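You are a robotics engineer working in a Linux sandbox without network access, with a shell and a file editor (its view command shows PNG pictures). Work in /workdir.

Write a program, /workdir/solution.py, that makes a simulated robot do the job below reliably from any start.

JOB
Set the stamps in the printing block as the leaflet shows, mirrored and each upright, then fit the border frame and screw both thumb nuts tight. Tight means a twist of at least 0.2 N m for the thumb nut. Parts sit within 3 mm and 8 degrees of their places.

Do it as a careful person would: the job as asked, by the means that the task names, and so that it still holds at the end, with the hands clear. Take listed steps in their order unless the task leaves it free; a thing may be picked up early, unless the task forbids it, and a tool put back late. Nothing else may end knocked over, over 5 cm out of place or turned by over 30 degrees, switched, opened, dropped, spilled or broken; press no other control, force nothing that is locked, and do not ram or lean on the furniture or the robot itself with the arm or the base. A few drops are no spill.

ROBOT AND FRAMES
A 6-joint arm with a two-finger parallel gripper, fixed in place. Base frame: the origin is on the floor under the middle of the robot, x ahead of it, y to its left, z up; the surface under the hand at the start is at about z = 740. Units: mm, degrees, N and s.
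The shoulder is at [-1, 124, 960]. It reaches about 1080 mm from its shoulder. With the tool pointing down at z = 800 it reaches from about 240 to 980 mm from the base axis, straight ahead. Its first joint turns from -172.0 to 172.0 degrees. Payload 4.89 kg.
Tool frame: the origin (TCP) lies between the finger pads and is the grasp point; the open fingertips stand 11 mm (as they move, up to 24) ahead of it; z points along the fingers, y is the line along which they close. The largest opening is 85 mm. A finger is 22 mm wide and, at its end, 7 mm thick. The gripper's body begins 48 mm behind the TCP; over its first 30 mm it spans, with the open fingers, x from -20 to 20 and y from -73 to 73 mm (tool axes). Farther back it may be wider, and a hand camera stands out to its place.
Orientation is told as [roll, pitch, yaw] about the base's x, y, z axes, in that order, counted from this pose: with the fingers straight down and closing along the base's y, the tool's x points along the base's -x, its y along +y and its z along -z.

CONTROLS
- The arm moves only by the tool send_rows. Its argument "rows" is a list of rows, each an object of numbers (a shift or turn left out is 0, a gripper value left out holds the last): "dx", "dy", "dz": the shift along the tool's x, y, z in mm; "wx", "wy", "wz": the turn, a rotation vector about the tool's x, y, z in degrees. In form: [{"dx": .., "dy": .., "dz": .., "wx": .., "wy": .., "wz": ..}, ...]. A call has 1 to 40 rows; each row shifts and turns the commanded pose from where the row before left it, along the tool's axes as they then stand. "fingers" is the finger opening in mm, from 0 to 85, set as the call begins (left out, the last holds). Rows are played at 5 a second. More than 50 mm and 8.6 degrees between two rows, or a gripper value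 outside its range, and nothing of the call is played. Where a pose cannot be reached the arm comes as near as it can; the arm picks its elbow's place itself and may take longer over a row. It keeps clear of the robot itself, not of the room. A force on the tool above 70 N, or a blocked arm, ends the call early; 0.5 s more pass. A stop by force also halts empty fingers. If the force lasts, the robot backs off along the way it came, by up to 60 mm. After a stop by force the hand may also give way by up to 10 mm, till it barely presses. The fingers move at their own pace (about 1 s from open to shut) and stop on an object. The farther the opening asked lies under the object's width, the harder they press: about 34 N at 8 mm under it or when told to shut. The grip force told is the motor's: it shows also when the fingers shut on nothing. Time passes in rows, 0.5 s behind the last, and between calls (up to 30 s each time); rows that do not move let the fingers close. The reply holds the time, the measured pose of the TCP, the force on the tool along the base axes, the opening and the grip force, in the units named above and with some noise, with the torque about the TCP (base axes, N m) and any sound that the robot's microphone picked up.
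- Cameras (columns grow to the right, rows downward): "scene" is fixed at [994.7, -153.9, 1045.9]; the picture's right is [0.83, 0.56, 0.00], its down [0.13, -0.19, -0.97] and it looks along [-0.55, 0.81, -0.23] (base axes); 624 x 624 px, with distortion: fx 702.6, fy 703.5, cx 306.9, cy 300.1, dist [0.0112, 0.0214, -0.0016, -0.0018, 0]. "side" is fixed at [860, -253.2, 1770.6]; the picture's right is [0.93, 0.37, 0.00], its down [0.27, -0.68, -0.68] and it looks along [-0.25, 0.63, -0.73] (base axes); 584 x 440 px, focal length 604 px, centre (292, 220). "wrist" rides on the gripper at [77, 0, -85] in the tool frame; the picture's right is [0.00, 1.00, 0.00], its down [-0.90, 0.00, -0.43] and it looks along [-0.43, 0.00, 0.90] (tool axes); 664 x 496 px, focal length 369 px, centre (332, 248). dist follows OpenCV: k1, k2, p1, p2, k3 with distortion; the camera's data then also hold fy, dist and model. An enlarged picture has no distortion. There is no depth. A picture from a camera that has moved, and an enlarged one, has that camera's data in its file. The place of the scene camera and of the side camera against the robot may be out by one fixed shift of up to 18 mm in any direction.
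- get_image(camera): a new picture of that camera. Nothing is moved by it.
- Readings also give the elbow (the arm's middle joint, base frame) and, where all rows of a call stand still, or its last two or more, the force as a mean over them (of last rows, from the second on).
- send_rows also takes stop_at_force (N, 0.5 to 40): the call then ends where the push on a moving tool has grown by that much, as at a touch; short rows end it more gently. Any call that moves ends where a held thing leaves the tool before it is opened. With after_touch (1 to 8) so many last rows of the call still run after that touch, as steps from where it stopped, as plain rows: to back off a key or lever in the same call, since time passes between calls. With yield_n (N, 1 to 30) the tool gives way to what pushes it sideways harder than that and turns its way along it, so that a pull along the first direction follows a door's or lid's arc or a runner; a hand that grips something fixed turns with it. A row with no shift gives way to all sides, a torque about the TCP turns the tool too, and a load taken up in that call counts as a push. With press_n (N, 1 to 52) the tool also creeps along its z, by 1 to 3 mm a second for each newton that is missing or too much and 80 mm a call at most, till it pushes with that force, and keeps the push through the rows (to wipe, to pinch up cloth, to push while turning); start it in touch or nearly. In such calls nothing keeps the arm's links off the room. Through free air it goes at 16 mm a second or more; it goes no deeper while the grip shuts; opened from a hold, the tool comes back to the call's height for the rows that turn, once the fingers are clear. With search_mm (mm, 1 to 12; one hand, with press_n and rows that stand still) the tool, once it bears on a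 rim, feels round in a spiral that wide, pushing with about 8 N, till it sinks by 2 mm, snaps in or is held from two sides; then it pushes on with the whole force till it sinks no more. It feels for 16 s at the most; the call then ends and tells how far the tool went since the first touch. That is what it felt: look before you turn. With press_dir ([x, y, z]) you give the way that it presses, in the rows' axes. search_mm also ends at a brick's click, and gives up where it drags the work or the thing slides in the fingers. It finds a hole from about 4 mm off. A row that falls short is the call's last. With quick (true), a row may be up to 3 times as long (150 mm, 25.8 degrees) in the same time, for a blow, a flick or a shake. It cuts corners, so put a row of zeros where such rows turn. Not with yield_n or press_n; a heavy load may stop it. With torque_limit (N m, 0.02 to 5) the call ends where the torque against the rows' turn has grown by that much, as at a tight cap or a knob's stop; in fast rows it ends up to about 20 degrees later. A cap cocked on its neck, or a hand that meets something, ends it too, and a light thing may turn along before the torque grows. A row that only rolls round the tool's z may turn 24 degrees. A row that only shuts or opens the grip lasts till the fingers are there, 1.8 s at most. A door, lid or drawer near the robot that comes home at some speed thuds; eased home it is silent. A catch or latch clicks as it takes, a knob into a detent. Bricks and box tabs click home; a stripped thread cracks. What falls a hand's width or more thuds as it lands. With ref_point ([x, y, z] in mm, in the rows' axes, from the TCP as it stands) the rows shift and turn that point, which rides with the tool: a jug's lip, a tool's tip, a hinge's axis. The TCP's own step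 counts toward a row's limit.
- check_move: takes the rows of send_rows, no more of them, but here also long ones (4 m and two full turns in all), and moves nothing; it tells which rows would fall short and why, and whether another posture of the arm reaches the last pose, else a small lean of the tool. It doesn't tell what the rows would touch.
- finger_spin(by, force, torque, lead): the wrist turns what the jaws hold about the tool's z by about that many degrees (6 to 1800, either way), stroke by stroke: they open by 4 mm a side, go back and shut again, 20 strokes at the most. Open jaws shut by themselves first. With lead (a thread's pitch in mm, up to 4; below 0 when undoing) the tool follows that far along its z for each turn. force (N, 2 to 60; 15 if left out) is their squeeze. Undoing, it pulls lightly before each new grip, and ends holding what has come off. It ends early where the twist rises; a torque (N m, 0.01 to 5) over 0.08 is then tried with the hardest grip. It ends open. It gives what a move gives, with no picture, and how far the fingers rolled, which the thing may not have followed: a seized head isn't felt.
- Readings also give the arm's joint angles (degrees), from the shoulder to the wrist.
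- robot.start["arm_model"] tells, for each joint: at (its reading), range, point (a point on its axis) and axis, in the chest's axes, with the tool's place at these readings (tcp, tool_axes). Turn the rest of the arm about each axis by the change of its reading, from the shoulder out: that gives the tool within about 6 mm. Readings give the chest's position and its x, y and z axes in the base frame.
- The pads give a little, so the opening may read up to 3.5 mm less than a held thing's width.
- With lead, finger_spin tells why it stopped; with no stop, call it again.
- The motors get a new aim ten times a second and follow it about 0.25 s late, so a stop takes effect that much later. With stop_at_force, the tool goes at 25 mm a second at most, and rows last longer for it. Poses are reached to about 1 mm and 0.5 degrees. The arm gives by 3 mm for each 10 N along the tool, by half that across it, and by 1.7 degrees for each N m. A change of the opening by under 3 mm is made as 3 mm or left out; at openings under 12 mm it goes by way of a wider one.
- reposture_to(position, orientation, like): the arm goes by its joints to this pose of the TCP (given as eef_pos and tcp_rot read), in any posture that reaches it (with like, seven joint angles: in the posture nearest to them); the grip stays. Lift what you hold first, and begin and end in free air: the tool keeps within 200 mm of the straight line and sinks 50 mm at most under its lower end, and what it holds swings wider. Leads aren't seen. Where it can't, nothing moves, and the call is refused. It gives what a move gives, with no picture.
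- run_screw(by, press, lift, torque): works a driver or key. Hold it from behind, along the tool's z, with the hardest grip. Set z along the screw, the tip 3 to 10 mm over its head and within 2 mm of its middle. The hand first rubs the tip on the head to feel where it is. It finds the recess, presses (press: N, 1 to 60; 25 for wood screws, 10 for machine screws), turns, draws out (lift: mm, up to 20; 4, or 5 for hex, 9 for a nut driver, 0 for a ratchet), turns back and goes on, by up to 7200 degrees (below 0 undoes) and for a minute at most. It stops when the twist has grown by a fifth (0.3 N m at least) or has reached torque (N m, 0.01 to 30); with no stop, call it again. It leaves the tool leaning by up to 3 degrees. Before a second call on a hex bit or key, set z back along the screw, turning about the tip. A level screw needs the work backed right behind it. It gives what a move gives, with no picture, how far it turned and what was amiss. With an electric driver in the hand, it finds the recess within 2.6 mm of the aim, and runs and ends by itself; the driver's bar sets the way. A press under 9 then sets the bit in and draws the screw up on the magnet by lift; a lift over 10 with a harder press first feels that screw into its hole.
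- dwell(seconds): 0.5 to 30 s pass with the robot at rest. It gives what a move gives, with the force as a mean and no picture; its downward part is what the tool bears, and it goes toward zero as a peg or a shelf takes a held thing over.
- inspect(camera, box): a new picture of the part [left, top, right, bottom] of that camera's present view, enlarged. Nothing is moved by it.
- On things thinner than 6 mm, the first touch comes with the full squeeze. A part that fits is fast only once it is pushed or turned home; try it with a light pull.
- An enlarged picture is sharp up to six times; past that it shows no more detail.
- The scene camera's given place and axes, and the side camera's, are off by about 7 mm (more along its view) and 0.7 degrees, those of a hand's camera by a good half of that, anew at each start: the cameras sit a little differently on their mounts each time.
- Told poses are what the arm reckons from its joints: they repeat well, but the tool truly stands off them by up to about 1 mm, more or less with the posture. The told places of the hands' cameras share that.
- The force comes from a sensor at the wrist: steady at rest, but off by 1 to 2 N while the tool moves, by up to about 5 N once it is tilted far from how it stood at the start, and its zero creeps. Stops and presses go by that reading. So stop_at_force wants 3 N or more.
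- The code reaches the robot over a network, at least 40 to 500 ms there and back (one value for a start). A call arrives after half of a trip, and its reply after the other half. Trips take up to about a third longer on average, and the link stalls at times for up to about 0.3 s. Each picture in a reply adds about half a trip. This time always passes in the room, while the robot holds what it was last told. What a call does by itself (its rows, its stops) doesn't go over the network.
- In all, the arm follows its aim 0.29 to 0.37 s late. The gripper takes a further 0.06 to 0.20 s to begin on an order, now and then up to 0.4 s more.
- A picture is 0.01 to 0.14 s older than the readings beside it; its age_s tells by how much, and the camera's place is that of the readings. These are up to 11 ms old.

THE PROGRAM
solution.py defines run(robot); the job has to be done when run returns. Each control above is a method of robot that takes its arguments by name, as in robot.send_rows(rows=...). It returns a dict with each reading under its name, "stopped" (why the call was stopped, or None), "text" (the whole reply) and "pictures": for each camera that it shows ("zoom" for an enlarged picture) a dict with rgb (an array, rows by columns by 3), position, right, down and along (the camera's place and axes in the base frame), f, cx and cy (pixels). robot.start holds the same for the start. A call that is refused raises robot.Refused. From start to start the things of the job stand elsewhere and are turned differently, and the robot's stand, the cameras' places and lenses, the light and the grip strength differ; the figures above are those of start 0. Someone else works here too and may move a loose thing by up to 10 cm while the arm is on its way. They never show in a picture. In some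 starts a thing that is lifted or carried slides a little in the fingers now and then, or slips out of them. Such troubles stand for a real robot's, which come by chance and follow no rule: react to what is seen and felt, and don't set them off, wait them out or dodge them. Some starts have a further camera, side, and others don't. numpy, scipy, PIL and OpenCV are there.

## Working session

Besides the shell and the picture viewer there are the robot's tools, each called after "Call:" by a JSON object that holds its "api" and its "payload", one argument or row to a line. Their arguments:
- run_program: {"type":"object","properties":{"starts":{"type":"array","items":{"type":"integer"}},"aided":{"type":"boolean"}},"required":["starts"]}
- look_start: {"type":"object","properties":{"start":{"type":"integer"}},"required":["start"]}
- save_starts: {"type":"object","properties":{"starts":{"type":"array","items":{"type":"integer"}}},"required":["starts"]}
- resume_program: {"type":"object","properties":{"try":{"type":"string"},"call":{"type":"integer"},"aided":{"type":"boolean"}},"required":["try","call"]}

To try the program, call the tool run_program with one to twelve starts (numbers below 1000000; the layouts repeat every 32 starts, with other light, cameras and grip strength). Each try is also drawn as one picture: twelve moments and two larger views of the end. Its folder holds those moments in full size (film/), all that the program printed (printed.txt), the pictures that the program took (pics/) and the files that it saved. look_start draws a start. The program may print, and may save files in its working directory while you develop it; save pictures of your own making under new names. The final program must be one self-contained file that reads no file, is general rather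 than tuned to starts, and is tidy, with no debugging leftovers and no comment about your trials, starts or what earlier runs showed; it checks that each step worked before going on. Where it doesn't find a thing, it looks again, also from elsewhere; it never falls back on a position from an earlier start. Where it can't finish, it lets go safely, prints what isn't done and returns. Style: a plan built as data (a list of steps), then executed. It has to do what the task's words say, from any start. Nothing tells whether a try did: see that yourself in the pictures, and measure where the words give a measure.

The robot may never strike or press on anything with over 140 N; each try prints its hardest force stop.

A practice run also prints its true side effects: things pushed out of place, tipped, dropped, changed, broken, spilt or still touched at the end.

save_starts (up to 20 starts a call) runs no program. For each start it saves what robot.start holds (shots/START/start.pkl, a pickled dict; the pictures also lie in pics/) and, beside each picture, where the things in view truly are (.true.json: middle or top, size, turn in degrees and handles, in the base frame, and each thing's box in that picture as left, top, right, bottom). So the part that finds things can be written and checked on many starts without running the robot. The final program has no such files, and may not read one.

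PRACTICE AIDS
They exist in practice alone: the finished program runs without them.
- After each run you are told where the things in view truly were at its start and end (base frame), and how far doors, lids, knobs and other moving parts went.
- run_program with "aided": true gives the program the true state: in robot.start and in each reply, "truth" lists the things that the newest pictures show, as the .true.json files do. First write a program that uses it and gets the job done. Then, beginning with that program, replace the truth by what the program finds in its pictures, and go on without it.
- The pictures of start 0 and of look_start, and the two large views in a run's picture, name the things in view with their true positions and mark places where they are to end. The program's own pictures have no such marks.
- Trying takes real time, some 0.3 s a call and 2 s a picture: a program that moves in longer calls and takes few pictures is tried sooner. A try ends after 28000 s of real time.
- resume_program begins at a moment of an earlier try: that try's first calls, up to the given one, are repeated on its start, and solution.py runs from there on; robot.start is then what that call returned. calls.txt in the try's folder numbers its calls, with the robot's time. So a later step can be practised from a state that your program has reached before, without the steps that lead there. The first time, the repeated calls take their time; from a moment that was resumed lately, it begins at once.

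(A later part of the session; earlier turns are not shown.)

View /workdir/pics/v.png

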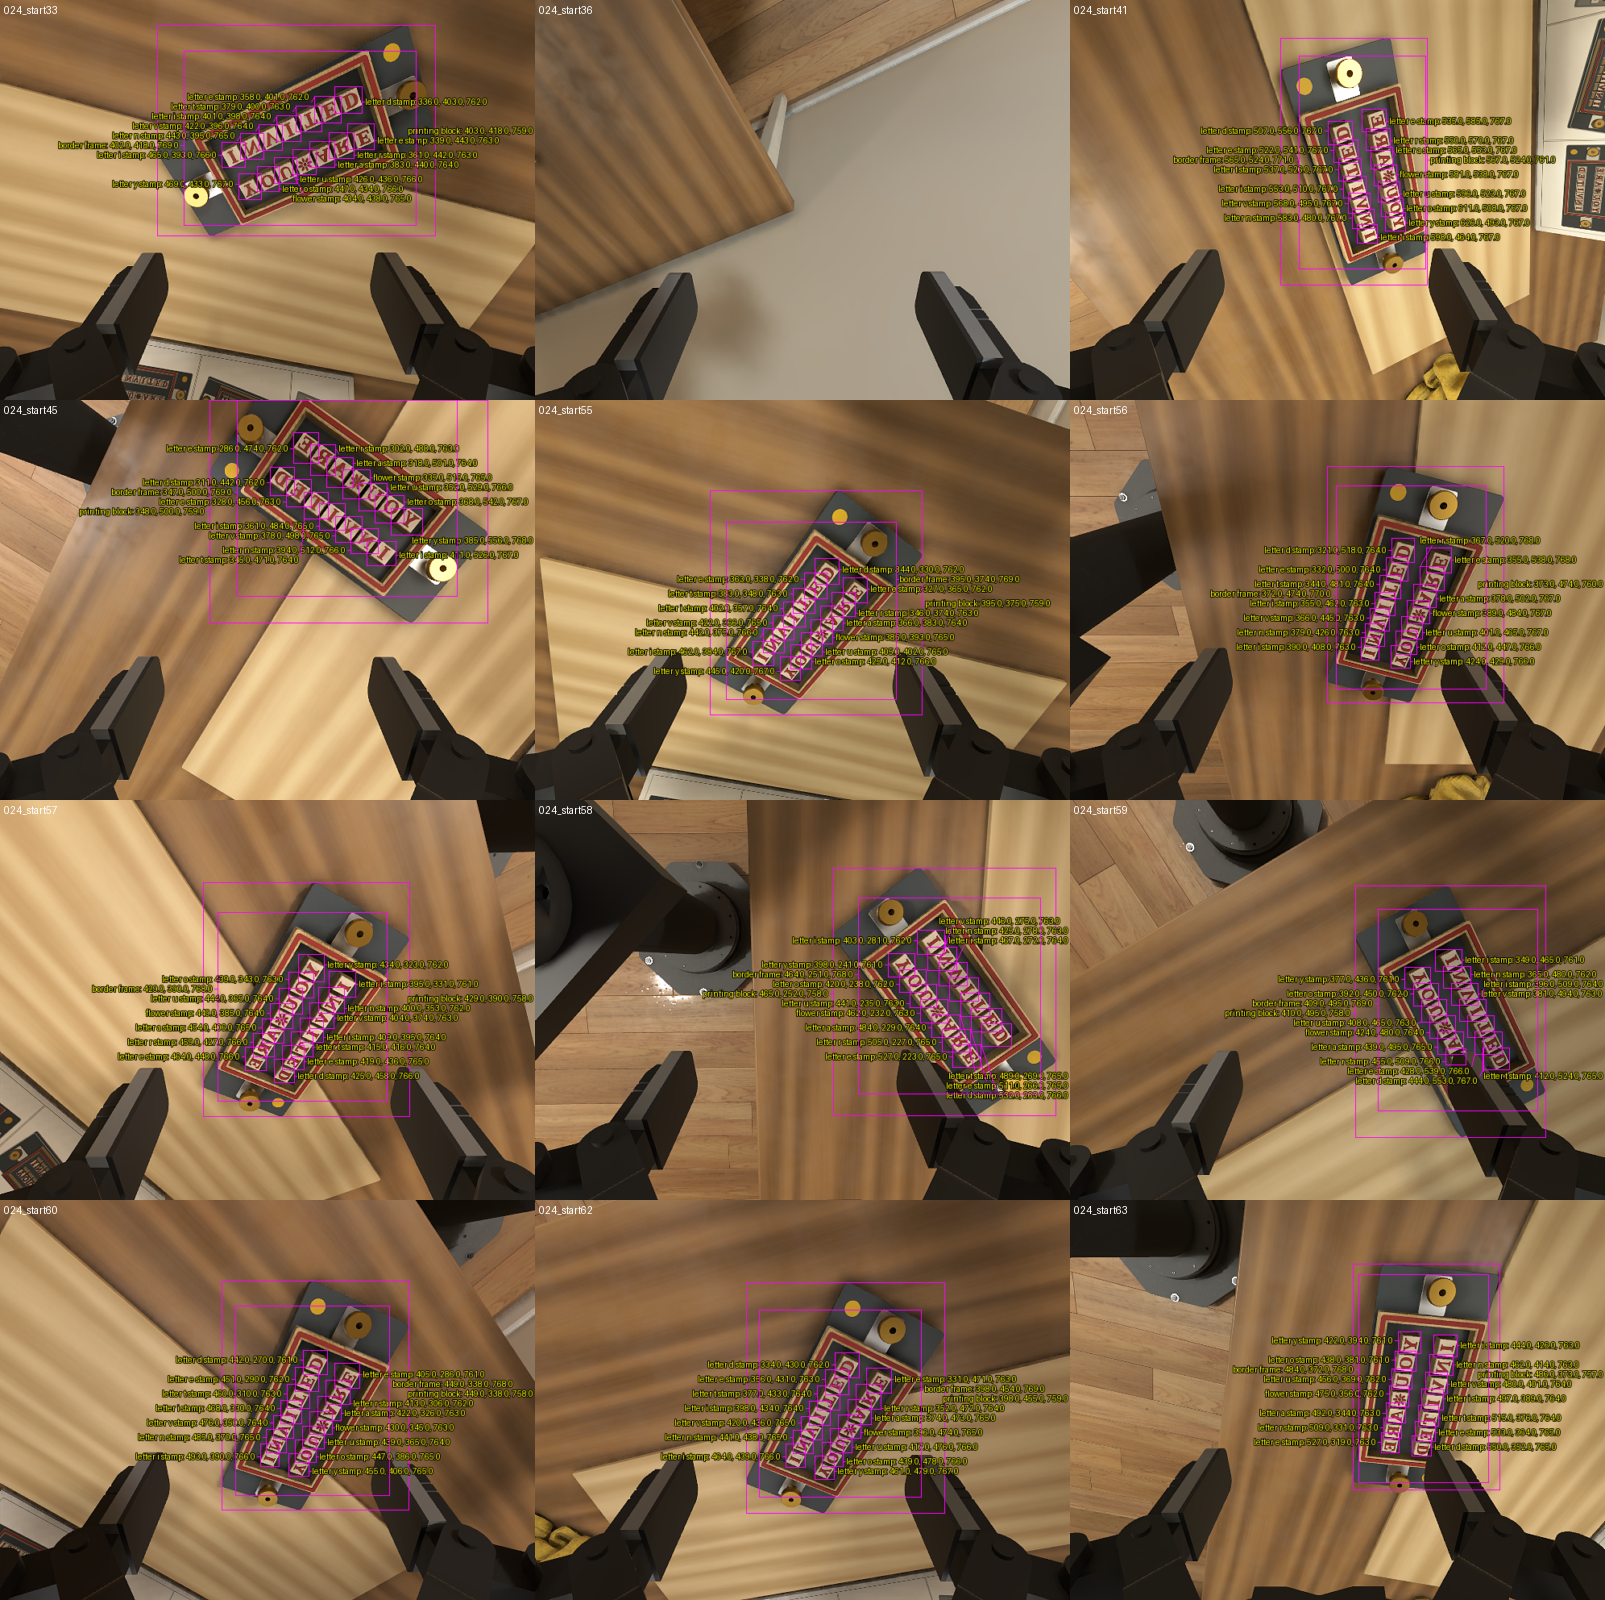

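```bash
cd /workdir; ls; diff solution.py dev/final_v2.py && echo same; python3 -c "import ast;ast.parse(open('solution.py').read())"; wc -l solution.py; free -m
```

```text
dev
pics
runs
shots
solution.py
src
start0
summ.py
same
1989 solution.py
               total        used        free      shared  buff/cache   available
Mem:            3984         283        3758          13         133        3701
Swap:              0           0           0
```

```bash
cd /workdir; ls -lt runs | head -20; cat dev/check.py
```

```text
total 296
drwxr-xr-x 4 agent agent 4096 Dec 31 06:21 024_start63
drwxr-xr-x 4 agent agent 4096 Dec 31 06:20 024_start56
drwxr-xr-x 4 agent agent 4096 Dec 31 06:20 024_start41
drwxr-xr-x 4 agent agent 4096 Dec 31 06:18 024_start58
drwxr-xr-x 4 agent agent 4096 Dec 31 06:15 024_start45
drwxr-xr-x 4 agent agent 4096 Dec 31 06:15 024_start55
drwxr-xr-x 4 agent agent 4096 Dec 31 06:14 024_start59
drwxr-xr-x 4 agent agent 4096 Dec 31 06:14 024_start62
drwxr-xr-x 4 agent agent 4096 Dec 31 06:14 024_start33
drwxr-xr-x 4 agent agent 4096 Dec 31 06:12 024_start60
drwxr-xr-x 4 agent agent 4096 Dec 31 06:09 024_start57
drwxr-xr-x 4 agent agent 4096 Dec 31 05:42 024_start36
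drwxr-xr-x 4 agent agent 4096 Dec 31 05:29 023_start7
drwxr-xr-x 4 agent agent 4096 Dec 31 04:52 022_start21
drwxr-xr-x 4 agent agent 4096 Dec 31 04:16 021_start3
drwxr-xr-x 4 agent agent 4096 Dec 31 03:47 020_start6
drwxr-xr-x 4 agent agent 4096 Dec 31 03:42 020_start22
drwxr-xr-x 4 agent agent 4096 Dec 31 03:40 020_start17
drwxr-xr-x 4 agent agent 4096 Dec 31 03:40 020_start20
# usage: check.py RUN -> montage of the end views
import sys,glob; from PIL import Image
fs=sorted(glob.glob(f'/workdir/runs/{sys.argv[1]}_start*/film.png')); from PIL import ImageDraw
W,H=535,400; out=Image.new('RGB',(W*3,H*((len(fs)+2)//3)))
for i,f in enumerate(fs):
    im=Image.open(f).convert('RGB').crop((692,600,1227,1000)); ImageDraw.Draw(im).text((4,4),f.split('/')[-2],fill='white'); out.paste(im,(i%3*W,i//3*H))
out.save('/workdir/pics/v.png')
```

Call:
{"api": "run_program", "payload": {
  "starts": [68,64,61,95,39,42,34,40,43,46,47,51],
  "aided": false
}}

```text
start 68: the program ran to its end; ended at 1636 s after 988 calls; force stops 0; side effects: none; picture: runs/025_start68/film.png
truly, at the start (base frame, mm): printing block middle [475.0, 367.0, 759.0], turned -150.0 degrees; letter y stamp middle [843.0, 378.0, 761.0], turned -28.0 degrees; letter o stamp middle [351.0, 577.0, 761.0], turned -58.0 degrees; letter u stamp middle [652.0, 334.0, 761.0], turned -119.0 degrees; flower stamp middle [422.0, 636.0, 761.0], turned 141.0 degrees; letter a stamp middle [500.0, 712.0, 761.0], turned 123.0 degrees; letter r stamp middle [778.0, 222.0, 753.0], turned 137.0 degrees; letter e stamp middle [748.0, 395.0, 761.0], turned 173.0 degrees; letter i stamp middle [747.0, 313.0, 761.0], turned -42.0 degrees; letter n stamp middle [706.0, 253.0, 761.0], turned -63.0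 degrees; letter v stamp middle [256.0, 728.0, 753.0], turned 163.0 degrees; letter i stamp middle [326.0, 657.0, 761.0], turned -41.0 degrees; letter t stamp middle [247.0, 660.0, 761.0], turned 138.0 degrees; letter e stamp middle [439.0, 804.0, 761.0], turned -79.0 degrees; letter d stamp middle [799.0, 324.0, 761.0], turned -1.0 degrees; border frame middle [602.0, 560.0, 756.0], turned -45.0 degrees
truly, at the end (base frame, mm): printing block middle [474.0, 366.0, 759.0], turned -150.0 degrees; letter y stamp middle [428.0, 315.0, 762.0], turned -149.0 degrees; letter o stamp middle [447.0, 326.0, 762.0], turned 31.0 degrees; letter u stamp middle [466.0, 337.0, 763.0], turned -150.0 degrees; flower stamp middle [484.0, 348.0, 764.0], turned 31.0 degrees; letter a stamp middle [503.0, 359.0, 765.0], turned -150.0 degrees; letter r stamp middle [522.0, 370.0, 766.0], turned -149.0 degrees; letter e stamp middle [540.0, 381.0, 767.0], turned -150.0 degrees; letter i stamp middle [464.0, 383.0, 765.0], turned -150.0 degrees; letter n stamp middle [426.0, 361.0, 763.0], turned -150.0 degrees; letter v stamp middle [445.0, 372.0, 764.0], turned -150.0 degrees; letter i stamp middle [408.0, 350.0, 762.0], turned -150.0 degrees; letter t stamp middle [482.0, 393.0, 765.0], turned -149.0 degrees; letter e stamp middle [502.0, 405.0, 766.0], turned -150.0 degrees; letter d stamp middle [520.0, 416.0, 767.0], turned -149.0 degrees; border frame middle [474.0, 365.0, 769.0], turned 30.0 degrees
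set the stamp Y in row 1, pocket 7: the hand stopped on its way (stopped in row 10: the held thing left the tool; the commanded pose is now the measured one)
The nut bears a twist of 0.44 N m.
The nut bears a twist of 0.36 N m.
All steps are done.

start 64: the program ran to its end; ended at 2116 s after 1131 calls; force stops 0; side effects: none; picture: runs/025_start64/film.png
truly, at the start (base frame, mm): printing block middle [496.0, 525.0, 761.0], turned -45.0 degrees; letter y stamp middle [797.0, 312.0, 753.0], turned -46.0 degrees; letter o stamp middle [316.0, 612.0, 761.0], turned 84.0 degrees; letter u stamp middle [747.0, 286.0, 761.0], turned 134.0 degrees; flower stamp middle [377.0, 689.0, 761.0], turned 148.0 degrees; letter a stamp middle [471.0, 744.0, 761.0], turned -93.0 degrees; letter r stamp middle [687.0, 445.0, 761.0], turned -34.0 degrees; letter e stamp middle [616.0, 545.0, 761.0], turned 15.0 degrees; letter i stamp middle [853.0, 410.0, 761.0], turned 71.0 degrees; letter n stamp middle [709.0, 375.0, 761.0], turned 124.0 degrees; letter v stamp middle [382.0, 888.0, 761.0], turned -124.0 degrees; letter i stamp middle [312.0, 779.0, 761.0], turned 59.0 degrees; letter t stamp middle [224.0, 788.0, 749.0], turned -139.0 degrees; letter e stamp middle [263.0, 623.0, 749.0], turned 137.0 degrees; letter d stamp middle [749.0, 457.0, 761.0], turned 57.0 degrees; border frame middle [632.0, 669.0, 756.0], turned 133.0 degrees
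truly, at the end (base frame, mm): printing block middle [496.0, 525.0, 761.0], turned -45.0 degrees; letter y stamp middle [556.0, 493.0, 767.0], turned -45.0 degrees; letter o stamp middle [541.0, 508.0, 767.0], turned -45.0 degrees; letter u stamp middle [526.0, 523.0, 767.0], turned -45.0 degrees; flower stamp middle [510.0, 539.0, 767.0], turned -45.0 degrees; letter a stamp middle [495.0, 554.0, 767.0], turned -45.0 degrees; letter r stamp middle [480.0, 569.0, 767.0], turned -45.0 degrees; letter e stamp middle [464.0, 585.0, 767.0], turned -45.0 degrees; letter i stamp middle [482.0, 511.0, 767.0], turned 135.0 degrees; letter n stamp middle [513.0, 480.0, 767.0], turned -44.0 degrees; letter v stamp middle [497.0, 495.0, 767.0], turned -45.0 degrees; letter i stamp middle [528.0, 465.0, 767.0], turned -45.0 degrees; letter t stamp middle [467.0, 525.0, 767.0], turned -45.0 degrees; letter e stamp middle [452.0, 541.0, 767.0], turned -45.0 degrees; letter d stamp middle [436.0, 556.0, 767.0], turned -45.0 degrees; border frame middle [498.0, 525.0, 771.0], turned -45.0 degrees
set the stamp I in row 2, pocket 7: the hand stopped on its way (stopped in row 9: the held thing left the tool; the commanded pose is now the measured one)
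The nut bears a twist of 0.35 N m.
The nut bears a twist of 0.38 N m.
All steps are done.

start 61: the program ran to its end; ended at 1909 s after 1057 calls; force stops 0; side effects: none; picture: runs/025_start61/film.png
truly, at the start (base frame, mm): printing block middle [487.0, 502.0, 759.0], turned 76.0 degrees; letter y stamp middle [827.0, 457.0, 761.0], turned 135.0 degrees; letter o stamp middle [406.0, 857.0, 761.0], turned -95.0 degrees; letter u stamp middle [887.0, 313.0, 749.0], turned -26.0 degrees; flower stamp middle [350.0, 709.0, 761.0], turned 170.0 degrees; letter a stamp middle [566.0, 789.0, 761.0], turned 109.0 degrees; letter r stamp middle [878.0, 497.0, 761.0], turned 75.0 degrees; letter e stamp middle [688.0, 752.0, 761.0], turned 112.0 degrees; letter i stamp middle [675.0, 395.0, 761.0], turned 38.0 degrees; letter n stamp middle [713.0, 472.0, 761.0], turned 156.0 degrees; letter v stamp middle [314.0, 690.0, 761.0], turned 99.0 degrees; letter i stamp middle [506.0, 839.0, 761.0], turned 0.0 degrees; letter t stamp middle [412.0, 804.0, 761.0], turned 18.0 degrees; letter e stamp middle [387.0, 731.0, 761.0], turned -140.0 degrees; letter d stamp middle [737.0, 339.0, 761.0], turned -146.0 degrees; border frame middle [673.0, 631.0, 756.0], turned -45.0 degrees
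truly, at the end (base frame, mm): printing block middle [486.0, 501.0, 759.0], turned 76.0 degrees; letter y stamp middle [482.0, 568.0, 766.0], turned 75.0 degrees; letter o stamp middle [477.0, 547.0, 766.0], turned -105.0 degrees; letter u stamp middle [471.0, 527.0, 765.0], turned 76.0 degrees; flower stamp middle [465.0, 506.0, 764.0], turned -104.0 degrees; letter a stamp middle [460.0, 485.0, 763.0], turned 75.0 degrees; letter r stamp middle [455.0, 465.0, 762.0], turned 75.0 degrees; letter e stamp middle [494.0, 454.0, 763.0], turned 76.0 degrees; letter i stamp middle [504.0, 496.0, 765.0], turned -105.0 degrees; letter n stamp middle [515.0, 538.0, 767.0], turned 76.0 degrees; letter v stamp middle [510.0, 517.0, 766.0], turned 76.0 degrees; letter i stamp middle [521.0, 559.0, 767.0], turned -105.0 degrees; letter t stamp middle [499.0, 475.0, 764.0], turned 76.0 degrees; letter e stamp middle [450.0, 444.0, 762.0], turned 75.0 degrees; letter d stamp middle [488.0, 433.0, 763.0], turned 75.0 degrees; border frame middle [486.0, 501.0, 769.0], turned 75.0 degrees
The nut bears a twist of 0.39 N m.
The nut bears a twist of 0.46 N m.
All steps are done.

start 95: the program ran to its end; ended at 2544 s after 1214 calls; force stops 0; side effects: none; picture: runs/025_start95/film.png
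truly, at the start (base frame, mm): printing block middle [487.0, 375.0, 757.0], turned 145.0 degrees; letter y stamp middle [879.0, 376.0, 761.0], turned -66.0 degrees; letter o stamp middle [328.0, 607.0, 761.0], turned -177.0 degrees; letter u stamp middle [947.0, 307.0, 749.0], turned -136.0 degrees; flower stamp middle [329.0, 670.0, 761.0], turned 172.0 degrees; letter a stamp middle [590.0, 724.0, 761.0], turned 15.0 degrees; letter r stamp middle [812.0, 282.0, 761.0], turned 88.0 degrees; letter e stamp middle [819.0, 420.0, 761.0], turned 12.0 degrees; letter i stamp middle [813.0, 184.0, 753.0], turned 22.0 degrees; letter n stamp middle [783.0, 253.0, 761.0], turned 45.0 degrees; letter v stamp middle [468.0, 815.0, 761.0], turned -13.0 degrees; letter i stamp middle [404.0, 760.0, 761.0], turned -172.0 degrees; letter t stamp middle [434.0, 832.0, 753.0], turned -32.0 degrees; letter e stamp middle [394.0, 543.0, 761.0], turned -163.0 degrees; letter d stamp middle [732.0, 343.0, 761.0], turned 160.0 degrees; border frame middle [673.0, 560.0, 756.0], turned -45.0 degrees
truly, at the end (base frame, mm): printing block middle [486.0, 373.0, 757.0], turned 145.0 degrees; letter y stamp middle [422.0, 393.0, 761.0], turned 145.0 degrees; letter o stamp middle [439.0, 381.0, 762.0], turned -35.0 degrees; letter u stamp middle [457.0, 368.0, 762.0], turned 145.0 degrees; flower stamp middle [474.0, 356.0, 762.0], turned 55.0 degrees; letter a stamp middle [492.0, 344.0, 762.0], turned 145.0 degrees; letter r stamp middle [510.0, 332.0, 763.0], turned 145.0 degrees; letter e stamp middle [533.0, 365.0, 765.0], turned 145.0 degrees; letter i stamp middle [498.0, 390.0, 764.0], turned -35.0 degrees; letter n stamp middle [463.0, 414.0, 763.0], turned 145.0 degrees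; letter v stamp middle [480.0, 401.0, 764.0], turned 145.0 degrees; letter i stamp middle [444.0, 426.0, 763.0], turned 145.0 degrees; letter t stamp middle [515.0, 376.0, 764.0], turned 145.0 degrees; letter e stamp middle [527.0, 319.0, 763.0], turned 145.0 degrees; letter d stamp middle [550.0, 352.0, 765.0], turned 145.0 degrees; border frame middle [486.0, 373.0, 768.0], turned -35.0 degrees
set the stamp D in row 2, pocket 1: the fingers didn't close properly on the stamp
check the stamps: a part doesn't sit in its place
The nut bears a twist of 0.36 N m.
The nut bears a twist of 0.36 N m.
All steps are done.

start 39: the program ran to its end; ended at 2042 s after 1046 calls; force stops 0; side effects: none; picture: runs/025_start39/film.png
truly, at the start (base frame, mm): printing block middle [461.0, 419.0, 761.0], turned -45.0 degrees; letter y stamp middle [748.0, 187.0, 749.0], turned -175.0 degrees; letter o stamp middle [316.0, 788.0, 753.0], turned -50.0 degrees; letter u stamp middle [478.0, 282.0, 753.0], turned -114.0 degrees; flower stamp middle [361.0, 706.0, 761.0], turned 76.0 degrees; letter a stamp middle [421.0, 632.0, 761.0], turned -116.0 degrees; letter r stamp middle [760.0, 312.0, 761.0], turned 170.0 degrees; letter e stamp middle [702.0, 517.0, 761.0], turned 21.0 degrees; letter i stamp middle [624.0, 264.0, 761.0], turned 27.0 degrees; letter n stamp middle [805.0, 347.0, 761.0], turned 29.0 degrees; letter v stamp middle [299.0, 499.0, 761.0], turned 6.0 degrees; letter i stamp middle [196.0, 600.0, 761.0], turned -132.0 degrees; letter t stamp middle [301.0, 704.0, 761.0], turned -44.0 degrees; letter e stamp middle [232.0, 569.0, 761.0], turned -46.0 degrees; letter d stamp middle [674.0, 196.0, 761.0], turned -149.0 degrees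; border frame middle [589.0, 507.0, 756.0], turned 138.0 degrees
truly, at the end (base frame, mm): printing block middle [460.0, 418.0, 761.0], turned -45.0 degrees; letter y stamp middle [521.0, 387.0, 767.0], turned -45.0 degrees; letter o stamp middle [505.0, 402.0, 767.0], turned 135.0 degrees; letter u stamp middle [490.0, 417.0, 767.0], turned -45.0 degrees; flower stamp middle [474.0, 432.0, 767.0], turned 135.0 degrees; letter a stamp middle [460.0, 447.0, 767.0], turned -45.0 degrees; letter r stamp middle [444.0, 463.0, 767.0], turned -45.0 degrees; letter e stamp middle [417.0, 435.0, 767.0], turned -45.0 degrees; letter i stamp middle [492.0, 358.0, 767.0], turned 135.0 degrees; letter n stamp middle [477.0, 373.0, 767.0], turned -45.0 degrees; letter v stamp middle [462.0, 389.0, 767.0], turned -45.0 degrees; letter i stamp middle [446.0, 405.0, 767.0], turned -45.0 degrees; letter t stamp middle [431.0, 419.0, 767.0], turned -45.0 degrees; letter e stamp middle [429.0, 479.0, 767.0], turned -45.0 degrees; letter d stamp middle [400.0, 450.0, 767.0], turned -45.0 degrees; border frame middle [461.0, 418.0, 771.0], turned 135.0 degrees
The nut bears a twist of 0.35 N m.
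screw the right thumb nut tight: the nut doesn't catch the thread
The nut bears a twist of 0.36 N m.
All steps are done.

start 42: the program ran to its end; ended at 2423 s after 1203 calls; force stops 0; side effects: none; picture: runs/025_start42/film.png
truly, at the start (base frame, mm): printing block middle [478.0, 383.0, 759.0], turned 48.0 degrees; letter y stamp middle [824.0, 363.0, 761.0], turned 33.0 degrees; letter o stamp middle [297.0, 583.0, 761.0], turned 63.0 degrees; letter u stamp middle [794.0, 308.0, 753.0], turned 152.0 degrees; flower stamp middle [351.0, 816.0, 761.0], turned 69.0 degrees; letter a stamp middle [504.0, 767.0, 761.0], turned -97.0 degrees; letter r stamp middle [652.0, 342.0, 761.0], turned 94.0 degrees; letter e stamp middle [691.0, 482.0, 761.0], turned -102.0 degrees; letter i stamp middle [736.0, 305.0, 761.0], turned 134.0 degrees; letter n stamp middle [707.0, 385.0, 761.0], turned -59.0 degrees; letter v stamp middle [428.0, 790.0, 761.0], turned 7.0 degrees; letter i stamp middle [323.0, 609.0, 761.0], turned 91.0 degrees; letter t stamp middle [264.0, 637.0, 761.0], turned 80.0 degrees; letter e stamp middle [218.0, 649.0, 761.0], turned -173.0 degrees; letter d stamp middle [691.0, 325.0, 761.0], turned 33.0 degrees; border frame middle [567.0, 595.0, 756.0], turned -45.0 degrees
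truly, at the end (base frame, mm): printing block middle [491.0, 353.0, 759.0], turned 34.0 degrees; letter y stamp middle [534.0, 405.0, 767.0], turned 33.0 degrees; letter o stamp middle [516.0, 393.0, 766.0], turned -146.0 degrees; letter u stamp middle [498.0, 381.0, 766.0], turned 34.0 degrees; flower stamp middle [479.0, 369.0, 765.0], turned -146.0 degrees; letter a stamp middle [462.0, 357.0, 764.0], turned 34.0 degrees; letter r stamp middle [444.0, 345.0, 763.0], turned 34.0 degrees; letter e stamp middle [426.0, 333.0, 762.0], turned 34.0 degrees; letter i stamp middle [556.0, 371.0, 767.0], turned -146.0 degrees; letter n stamp middle [538.0, 360.0, 766.0], turned 34.0 degrees; letter v stamp middle [520.0, 348.0, 765.0], turned 34.0 degrees; letter i stamp middle [502.0, 336.0, 764.0], turned -147.0 degrees; letter t stamp middle [484.0, 324.0, 763.0], turned 34.0 degrees; letter e stamp middle [466.0, 312.0, 763.0], turned 34.0 degrees; letter d stamp middle [449.0, 300.0, 762.0], turned 34.0 degrees; border frame middle [491.0, 352.0, 769.0], turned -146.0 degrees
set the stamp N in row 2, pocket 6: the stamp is no longer where it was
The nut bears a twist of 0.44 N m.
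screw the right thumb nut tight: the block is no longer where it was
The nut bears a twist of 0.40 N m.
All steps are done.

start 34: the program ran to its end; ended at 2074 s after 1030 calls; force stops 0; side effects: none; picture: runs/025_start34/film.png
truly, at the start (base frame, mm): printing block middle [392.0, 466.0, 757.0], turned -39.0 degrees; letter y stamp middle [827.0, 409.0, 761.0], turned -139.0 degrees; letter o stamp middle [264.0, 712.0, 761.0], turned -93.0 degrees; letter u stamp middle [874.0, 388.0, 753.0], turned 120.0 degrees; flower stamp middle [259.0, 822.0, 749.0], turned 25.0 degrees; letter a stamp middle [476.0, 729.0, 761.0], turned -44.0 degrees; letter r stamp middle [723.0, 359.0, 761.0], turned 113.0 degrees; letter e stamp middle [762.0, 592.0, 761.0], turned -71.0 degrees; letter i stamp middle [812.0, 363.0, 761.0], turned -128.0 degrees; letter n stamp middle [733.0, 290.0, 761.0], turned 68.0 degrees; letter v stamp middle [425.0, 791.0, 761.0], turned 97.0 degrees; letter i stamp middle [224.0, 745.0, 761.0], turned -143.0 degrees; letter t stamp middle [198.0, 680.0, 749.0], turned 153.0 degrees; letter e stamp middle [337.0, 738.0, 761.0], turned -168.0 degrees; letter d stamp middle [864.0, 440.0, 761.0], turned -176.0 degrees; border frame middle [610.0, 565.0, 756.0], turned 151.0 degrees
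truly, at the end (base frame, mm): printing block middle [390.0, 464.0, 757.0], turned -39.0 degrees; letter y stamp middle [452.0, 439.0, 765.0], turned -39.0 degrees; letter o stamp middle [436.0, 452.0, 765.0], turned 141.0 degrees; letter u stamp middle [419.0, 465.0, 765.0], turned -39.0 degrees; flower stamp middle [403.0, 479.0, 764.0], turned -129.0 degrees; letter a stamp middle [386.0, 493.0, 764.0], turned -39.0 degrees; letter r stamp middle [370.0, 507.0, 764.0], turned -39.0 degrees; letter e stamp middle [344.0, 476.0, 762.0], turned -39.0 degrees; letter i stamp middle [378.0, 449.0, 762.0], turned -39.0 degrees; letter n stamp middle [410.0, 421.0, 763.0], turned -39.0 degrees; letter v stamp middle [394.0, 435.0, 762.0], turned -39.0 degrees; letter i stamp middle [427.0, 408.0, 763.0], turned -39.0 degrees; letter t stamp middle [361.0, 462.0, 762.0], turned -39.0 degrees; letter e stamp middle [353.0, 521.0, 763.0], turned -39.0 degrees; letter d stamp middle [328.0, 490.0, 761.0], turned -39.0 degrees; border frame middle [389.0, 465.0, 768.0], turned 140.0 degrees
The nut bears a twist of 0.41 N m.
The nut bears a twist of 0.38 N m.
All steps are done.

start 40: the program ran to its end; ended at 2004 s after 1043 calls; force stops 0; side effects: none; picture: runs/025_start40/film.png
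truly, at the start (base frame, mm): printing block middle [532.0, 489.0, 761.0], turned -45.0 degrees; letter y stamp middle [837.0, 470.0, 761.0], turned 163.0 degrees; letter o stamp middle [283.0, 606.0, 749.0], turned 137.0 degrees; letter u stamp middle [785.0, 420.0, 761.0], turned 118.0 degrees; flower stamp middle [396.0, 690.0, 761.0], turned -89.0 degrees; letter a stamp middle [532.0, 719.0, 761.0], turned -120.0 degrees; letter r stamp middle [811.0, 253.0, 753.0], turned -144.0 degrees; letter e stamp middle [780.0, 569.0, 761.0], turned 44.0 degrees; letter i stamp middle [868.0, 390.0, 761.0], turned -58.0 degrees; letter n stamp middle [764.0, 257.0, 761.0], turned 160.0 degrees; letter v stamp middle [350.0, 585.0, 761.0], turned 18.0 degrees; letter i stamp middle [423.0, 869.0, 761.0], turned 99.0 degrees; letter t stamp middle [418.0, 658.0, 761.0], turned -171.0 degrees; letter e stamp middle [293.0, 694.0, 761.0], turned 9.0 degrees; letter d stamp middle [788.0, 285.0, 761.0], turned -86.0 degrees; border frame middle [638.0, 596.0, 756.0], turned -45.0 degrees
truly, at the end (base frame, mm): printing block middle [531.0, 489.0, 761.0], turned -45.0 degrees; letter y stamp middle [591.0, 457.0, 767.0], turned -45.0 degrees; letter o stamp middle [576.0, 472.0, 767.0], turned -45.0 degrees; letter u stamp middle [560.0, 487.0, 767.0], turned -45.0 degrees; flower stamp middle [546.0, 503.0, 767.0], turned -45.0 degrees; letter a stamp middle [530.0, 519.0, 767.0], turned -45.0 degrees; letter r stamp middle [515.0, 534.0, 767.0], turned -46.0 degrees; letter e stamp middle [486.0, 505.0, 767.0], turned -45.0 degrees; letter i stamp middle [517.0, 475.0, 767.0], turned -45.0 degrees; letter n stamp middle [548.0, 444.0, 767.0], turned -45.0 degrees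; letter v stamp middle [532.0, 459.0, 767.0], turned -45.0 degrees; letter i stamp middle [563.0, 429.0, 767.0], turned 135.0 degrees; letter t stamp middle [502.0, 489.0, 767.0], turned -45.0 degrees; letter e stamp middle [500.0, 549.0, 767.0], turned -45.0 degrees; letter d stamp middle [471.0, 520.0, 767.0], turned -45.0 degrees; border frame middle [531.0, 489.0, 771.0], turned 135.0 degrees
The nut bears a twist of 0.43 N m.
The nut bears a twist of 0.40 N m.
All steps are done.

start 43: the program ran to its end; ended at 1962 s after 1223 calls; force stops 0; side effects: none; picture: runs/025_start43/film.png
truly, at the start (base frame, mm): printing block middle [466.0, 498.0, 758.0], turned 126.0 degrees; letter y stamp middle [884.0, 436.0, 761.0], turned -94.0 degrees; letter o stamp middle [358.0, 916.0, 749.0], turned -48.0 degrees; letter u stamp middle [833.0, 463.0, 761.0], turned -37.0 degrees; flower stamp middle [318.0, 752.0, 761.0], turned -178.0 degrees; letter a stamp middle [485.0, 795.0, 761.0], turned -94.0 degrees; letter r stamp middle [655.0, 415.0, 761.0], turned -35.0 degrees; letter e stamp middle [790.0, 568.0, 761.0], turned 147.0 degrees; letter i stamp middle [691.0, 491.0, 761.0], turned 170.0 degrees; letter n stamp middle [796.0, 351.0, 761.0], turned -114.0 degrees; letter v stamp middle [373.0, 728.0, 761.0], turned 34.0 degrees; letter i stamp middle [428.0, 737.0, 761.0], turned -177.0 degrees; letter t stamp middle [433.0, 900.0, 761.0], turned -41.0 degrees; letter e stamp middle [287.0, 668.0, 749.0], turned 95.0 degrees; letter d stamp middle [670.0, 463.0, 761.0], turned -38.0 degrees; border frame middle [638.0, 666.0, 756.0], turned -45.0 degrees
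truly, at the end (base frame, mm): printing block middle [465.0, 497.0, 758.0], turned 127.0 degrees; letter y stamp middle [410.0, 536.0, 762.0], turned 127.0 degrees; letter o stamp middle [423.0, 519.0, 762.0], turned -53.0 degrees; letter u stamp middle [436.0, 501.0, 762.0], turned 127.0 degrees; flower stamp middle [448.0, 484.0, 762.0], turned -143.0 degrees; letter a stamp middle [462.0, 467.0, 762.0], turned 127.0 degrees; letter r stamp middle [474.0, 449.0, 762.0], turned 126.0 degrees; letter e stamp middle [486.0, 432.0, 762.0], turned 127.0 degrees; letter i stamp middle [480.0, 507.0, 765.0], turned -53.0 degrees; letter n stamp middle [455.0, 543.0, 766.0], turned 127.0 degrees; letter v stamp middle [467.0, 525.0, 766.0], turned 126.0 degrees; letter i stamp middle [441.0, 560.0, 766.0], turned 127.0 degrees; letter t stamp middle [492.0, 491.0, 765.0], turned 127.0 degrees; letter e stamp middle [506.0, 473.0, 765.0], turned 127.0 degrees; letter d stamp middle [519.0, 456.0, 765.0], turned 126.0 degrees; border frame middle [464.0, 496.0, 768.0], turned 126.0 degrees
set the stamp O in row 1, pocket 6: there is no clear way for the hand
The nut bears a twist of 0.28 N m.
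The nut bears a twist of 0.24 N m.
All steps are done.

start 46: the program ran to its end; ended at 2464 s after 1313 calls; force stops 0; side effects: none; picture: runs/025_start46/film.png
truly, at the start (base frame, mm): printing block middle [388.0, 449.0, 761.0], turned 148.0 degrees; letter y stamp middle [655.0, 433.0, 761.0], turned -10.0 degrees; letter o stamp middle [317.0, 848.0, 761.0], turned -48.0 degrees; letter u stamp middle [619.0, 238.0, 761.0], turned -163.0 degrees; flower stamp middle [197.0, 818.0, 749.0], turned 109.0 degrees; letter a stamp middle [357.0, 708.0, 761.0], turned -124.0 degrees; letter r stamp middle [760.0, 401.0, 761.0], turned -77.0 degrees; letter e stamp middle [663.0, 532.0, 761.0], turned -65.0 degrees; letter i stamp middle [717.0, 431.0, 761.0], turned -29.0 degrees; letter n stamp middle [701.0, 269.0, 749.0], turned 66.0 degrees; letter v stamp middle [244.0, 749.0, 761.0], turned -106.0 degrees; letter i stamp middle [329.0, 798.0, 761.0], turned -154.0 degrees; letter t stamp middle [264.0, 812.0, 761.0], turned -157.0 degrees; letter e stamp middle [289.0, 776.0, 761.0], turned 124.0 degrees; letter d stamp middle [743.0, 309.0, 749.0], turned 4.0 degrees; border frame middle [496.0, 595.0, 756.0], turned -45.0 degrees
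truly, at the end (base frame, mm): printing block middle [388.0, 449.0, 761.0], turned 148.0 degrees; letter y stamp middle [323.0, 467.0, 767.0], turned 148.0 degrees; letter o stamp middle [341.0, 455.0, 767.0], turned -32.0 degrees; letter u stamp middle [359.0, 443.0, 767.0], turned 148.0 degrees; flower stamp middle [378.0, 431.0, 767.0], turned -122.0 degrees; letter a stamp middle [396.0, 421.0, 767.0], turned 148.0 degrees; letter r stamp middle [415.0, 409.0, 767.0], turned 148.0 degrees; letter e stamp middle [433.0, 397.0, 767.0], turned 148.0 degrees; letter i stamp middle [399.0, 466.0, 767.0], turned 148.0 degrees; letter n stamp middle [363.0, 489.0, 767.0], turned 148.0 degrees; letter v stamp middle [381.0, 477.0, 767.0], turned 148.0 degrees; letter i stamp middle [344.0, 500.0, 767.0], turned 148.0 degrees; letter t stamp middle [417.0, 454.0, 767.0], turned 148.0 degrees; letter e stamp middle [435.0, 442.0, 767.0], turned 148.0 degrees; letter d stamp middle [454.0, 431.0, 767.0], turned 148.0 degrees; border frame middle [389.0, 449.0, 771.0], turned -33.0 degrees
set the stamp A in row 1, pocket 3: the hand stopped on its way (stopped in row 7: the held thing left the tool; the commanded pose is now the measured one)
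set the stamp * in row 1, pocket 4: the hand stopped on its way (stopped in row 16: the held thing left the tool; the commanded pose is now the measured one)
The nut bears a twist of 0.31 N m.
The nut bears a twist of 0.31 N m.
All steps are done.

start 47: the program ran to its end; ended at 1700 s after 968 calls; force stops 0; side effects: none; picture: runs/025_start47/film.png
truly, at the start (base frame, mm): printing block middle [323.0, 522.0, 759.0], turned -177.0 degrees; letter y stamp middle [748.0, 456.0, 761.0], turned 156.0 degrees; letter o stamp middle [183.0, 846.0, 761.0], turned 130.0 degrees; letter u stamp middle [653.0, 311.0, 753.0], turned 31.0 degrees; flower stamp middle [80.0, 763.0, 753.0], turned -4.0 degrees; letter a stamp middle [392.0, 845.0, 761.0], turned 6.0 degrees; letter r stamp middle [672.0, 483.0, 761.0], turned 28.0 degrees; letter e stamp middle [597.0, 675.0, 761.0], turned 134.0 degrees; letter i stamp middle [509.0, 446.0, 761.0], turned 98.0 degrees; letter n stamp middle [718.0, 530.0, 761.0], turned -174.0 degrees; letter v stamp middle [259.0, 747.0, 761.0], turned 77.0 degrees; letter i stamp middle [161.0, 728.0, 761.0], turned -16.0 degrees; letter t stamp middle [167.0, 781.0, 761.0], turned 8.0 degrees; letter e stamp middle [320.0, 817.0, 761.0], turned 96.0 degrees; letter d stamp middle [551.0, 436.0, 761.0], turned -49.0 degrees; border frame middle [496.0, 666.0, 756.0], turned -45.0 degrees
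truly, at the end (base frame, mm): printing block middle [322.0, 521.0, 759.0], turned -177.0 degrees; letter y stamp middle [258.0, 497.0, 762.0], turned -178.0 degrees; letter o stamp middle [279.0, 499.0, 762.0], turned -177.0 degrees; letter u stamp middle [301.0, 499.0, 763.0], turned -177.0 degrees; flower stamp middle [322.0, 500.0, 764.0], turned 2.0 degrees; letter a stamp middle [345.0, 501.0, 765.0], turned -177.0 degrees; letter r stamp middle [366.0, 502.0, 765.0], turned -178.0 degrees; letter e stamp middle [364.0, 543.0, 766.0], turned -178.0 degrees; letter i stamp middle [256.0, 538.0, 763.0], turned 3.0 degrees; letter n stamp middle [278.0, 538.0, 764.0], turned -177.0 degrees; letter v stamp middle [300.0, 539.0, 764.0], turned -178.0 degrees; letter i stamp middle [320.0, 541.0, 765.0], turned -177.0 degrees; letter t stamp middle [342.0, 541.0, 766.0], turned -178.0 degrees; letter e stamp middle [388.0, 503.0, 766.0], turned -177.0 degrees; letter d stamp middle [385.0, 544.0, 767.0], turned -178.0 degrees; border frame middle [322.0, 521.0, 769.0], turned 3.0 degrees
set the stamp E in row 2, pocket 2: the stamp is no longer where it was
The nut bears a twist of 0.45 N m.
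The nut bears a twist of 0.44 N m.
All steps are done.

start 51: the program ran to its end; ended at 1831 s after 1050 calls; force stops 0; side effects: none; picture: runs/025_start51/film.png
truly, at the start (base frame, mm): printing block middle [365.0, 568.0, 758.0], turned -158.0 degrees; letter y stamp middle [809.0, 454.0, 749.0], turned -128.0 degrees; letter o stamp middle [424.0, 924.0, 761.0], turned 117.0 degrees; letter u stamp middle [578.0, 513.0, 761.0], turned 24.0 degrees; flower stamp middle [213.0, 788.0, 761.0], turned -71.0 degrees; letter a stamp middle [395.0, 834.0, 761.0], turned -129.0 degrees; letter r stamp middle [545.0, 555.0, 761.0], turned 88.0 degrees; letter e stamp middle [728.0, 603.0, 761.0], turned -9.0 degrees; letter i stamp middle [521.0, 513.0, 761.0], turned -21.0 degrees; letter n stamp middle [666.0, 427.0, 761.0], turned 44.0 degrees; letter v stamp middle [267.0, 906.0, 761.0], turned 144.0 degrees; letter i stamp middle [315.0, 812.0, 761.0], turned 71.0 degrees; letter t stamp middle [238.0, 835.0, 761.0], turned 3.0 degrees; letter e stamp middle [366.0, 971.0, 761.0], turned -159.0 degrees; letter d stamp middle [793.0, 554.0, 761.0], turned -124.0 degrees; border frame middle [567.0, 737.0, 756.0], turned -45.0 degrees
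truly, at the end (base frame, mm): printing block middle [364.0, 568.0, 758.0], turned -158.0 degrees; letter y stamp middle [311.0, 524.0, 761.0], turned -158.0 degrees; letter o stamp middle [331.0, 532.0, 762.0], turned 22.0 degrees; letter u stamp middle [351.0, 540.0, 763.0], turned -158.0 degrees; flower stamp middle [371.0, 549.0, 763.0], turned -158.0 degrees; letter a stamp middle [391.0, 556.0, 764.0], turned -158.0 degrees; letter r stamp middle [411.0, 564.0, 765.0], turned -158.0 degrees; letter e stamp middle [431.0, 573.0, 765.0], turned -158.0 degrees; letter i stamp middle [356.0, 585.0, 764.0], turned -158.0 degrees; letter n stamp middle [316.0, 570.0, 762.0], turned -158.0 degrees; letter v stamp middle [336.0, 578.0, 763.0], turned -158.0 degrees; letter i stamp middle [296.0, 562.0, 761.0], turned 22.0 degrees; letter t stamp middle [377.0, 594.0, 764.0], turned -158.0 degrees; letter e stamp middle [396.0, 602.0, 765.0], turned -158.0 degrees; letter d stamp middle [416.0, 610.0, 766.0], turned -158.0 degrees; border frame middle [363.0, 567.0, 768.0], turned -158.0 degrees
The nut bears a twist of 0.26 N m.
The nut bears a twist of 0.28 N m.
All steps are done.
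```

```bash
cd /workdir; diff solution.py dev/final_v2.py && echo same; ls runs | grep ^025; cd dev; python3 check.py 025; ls ../runs/025_start42; cat ../runs/025_start42/printed.txt; tail -5 ../runs/025_start42/calls.txt
```

```text
same
025_start34
025_start39
025_start40
025_start42
025_start43
025_start46
025_start47
025_start51
025_start61
025_start64
025_start68
025_start95
calls.txt
film
film.png
pics
printed.txt
solution.py
set the stamp N in row 2, pocket 6: the stamp is no longer where it was
The nut bears a twist of 0.44 N m.
screw the right thumb nut tight: the block is no longer where it was
The nut bears a twist of 0.40 N m.
All steps are done.
1199 2416.9 s inspect
1200 2419.1 s send_rows
1201 2419.5 s inspect
1202 2420.1 s get_image
1203 2423.1 s send_rows
```

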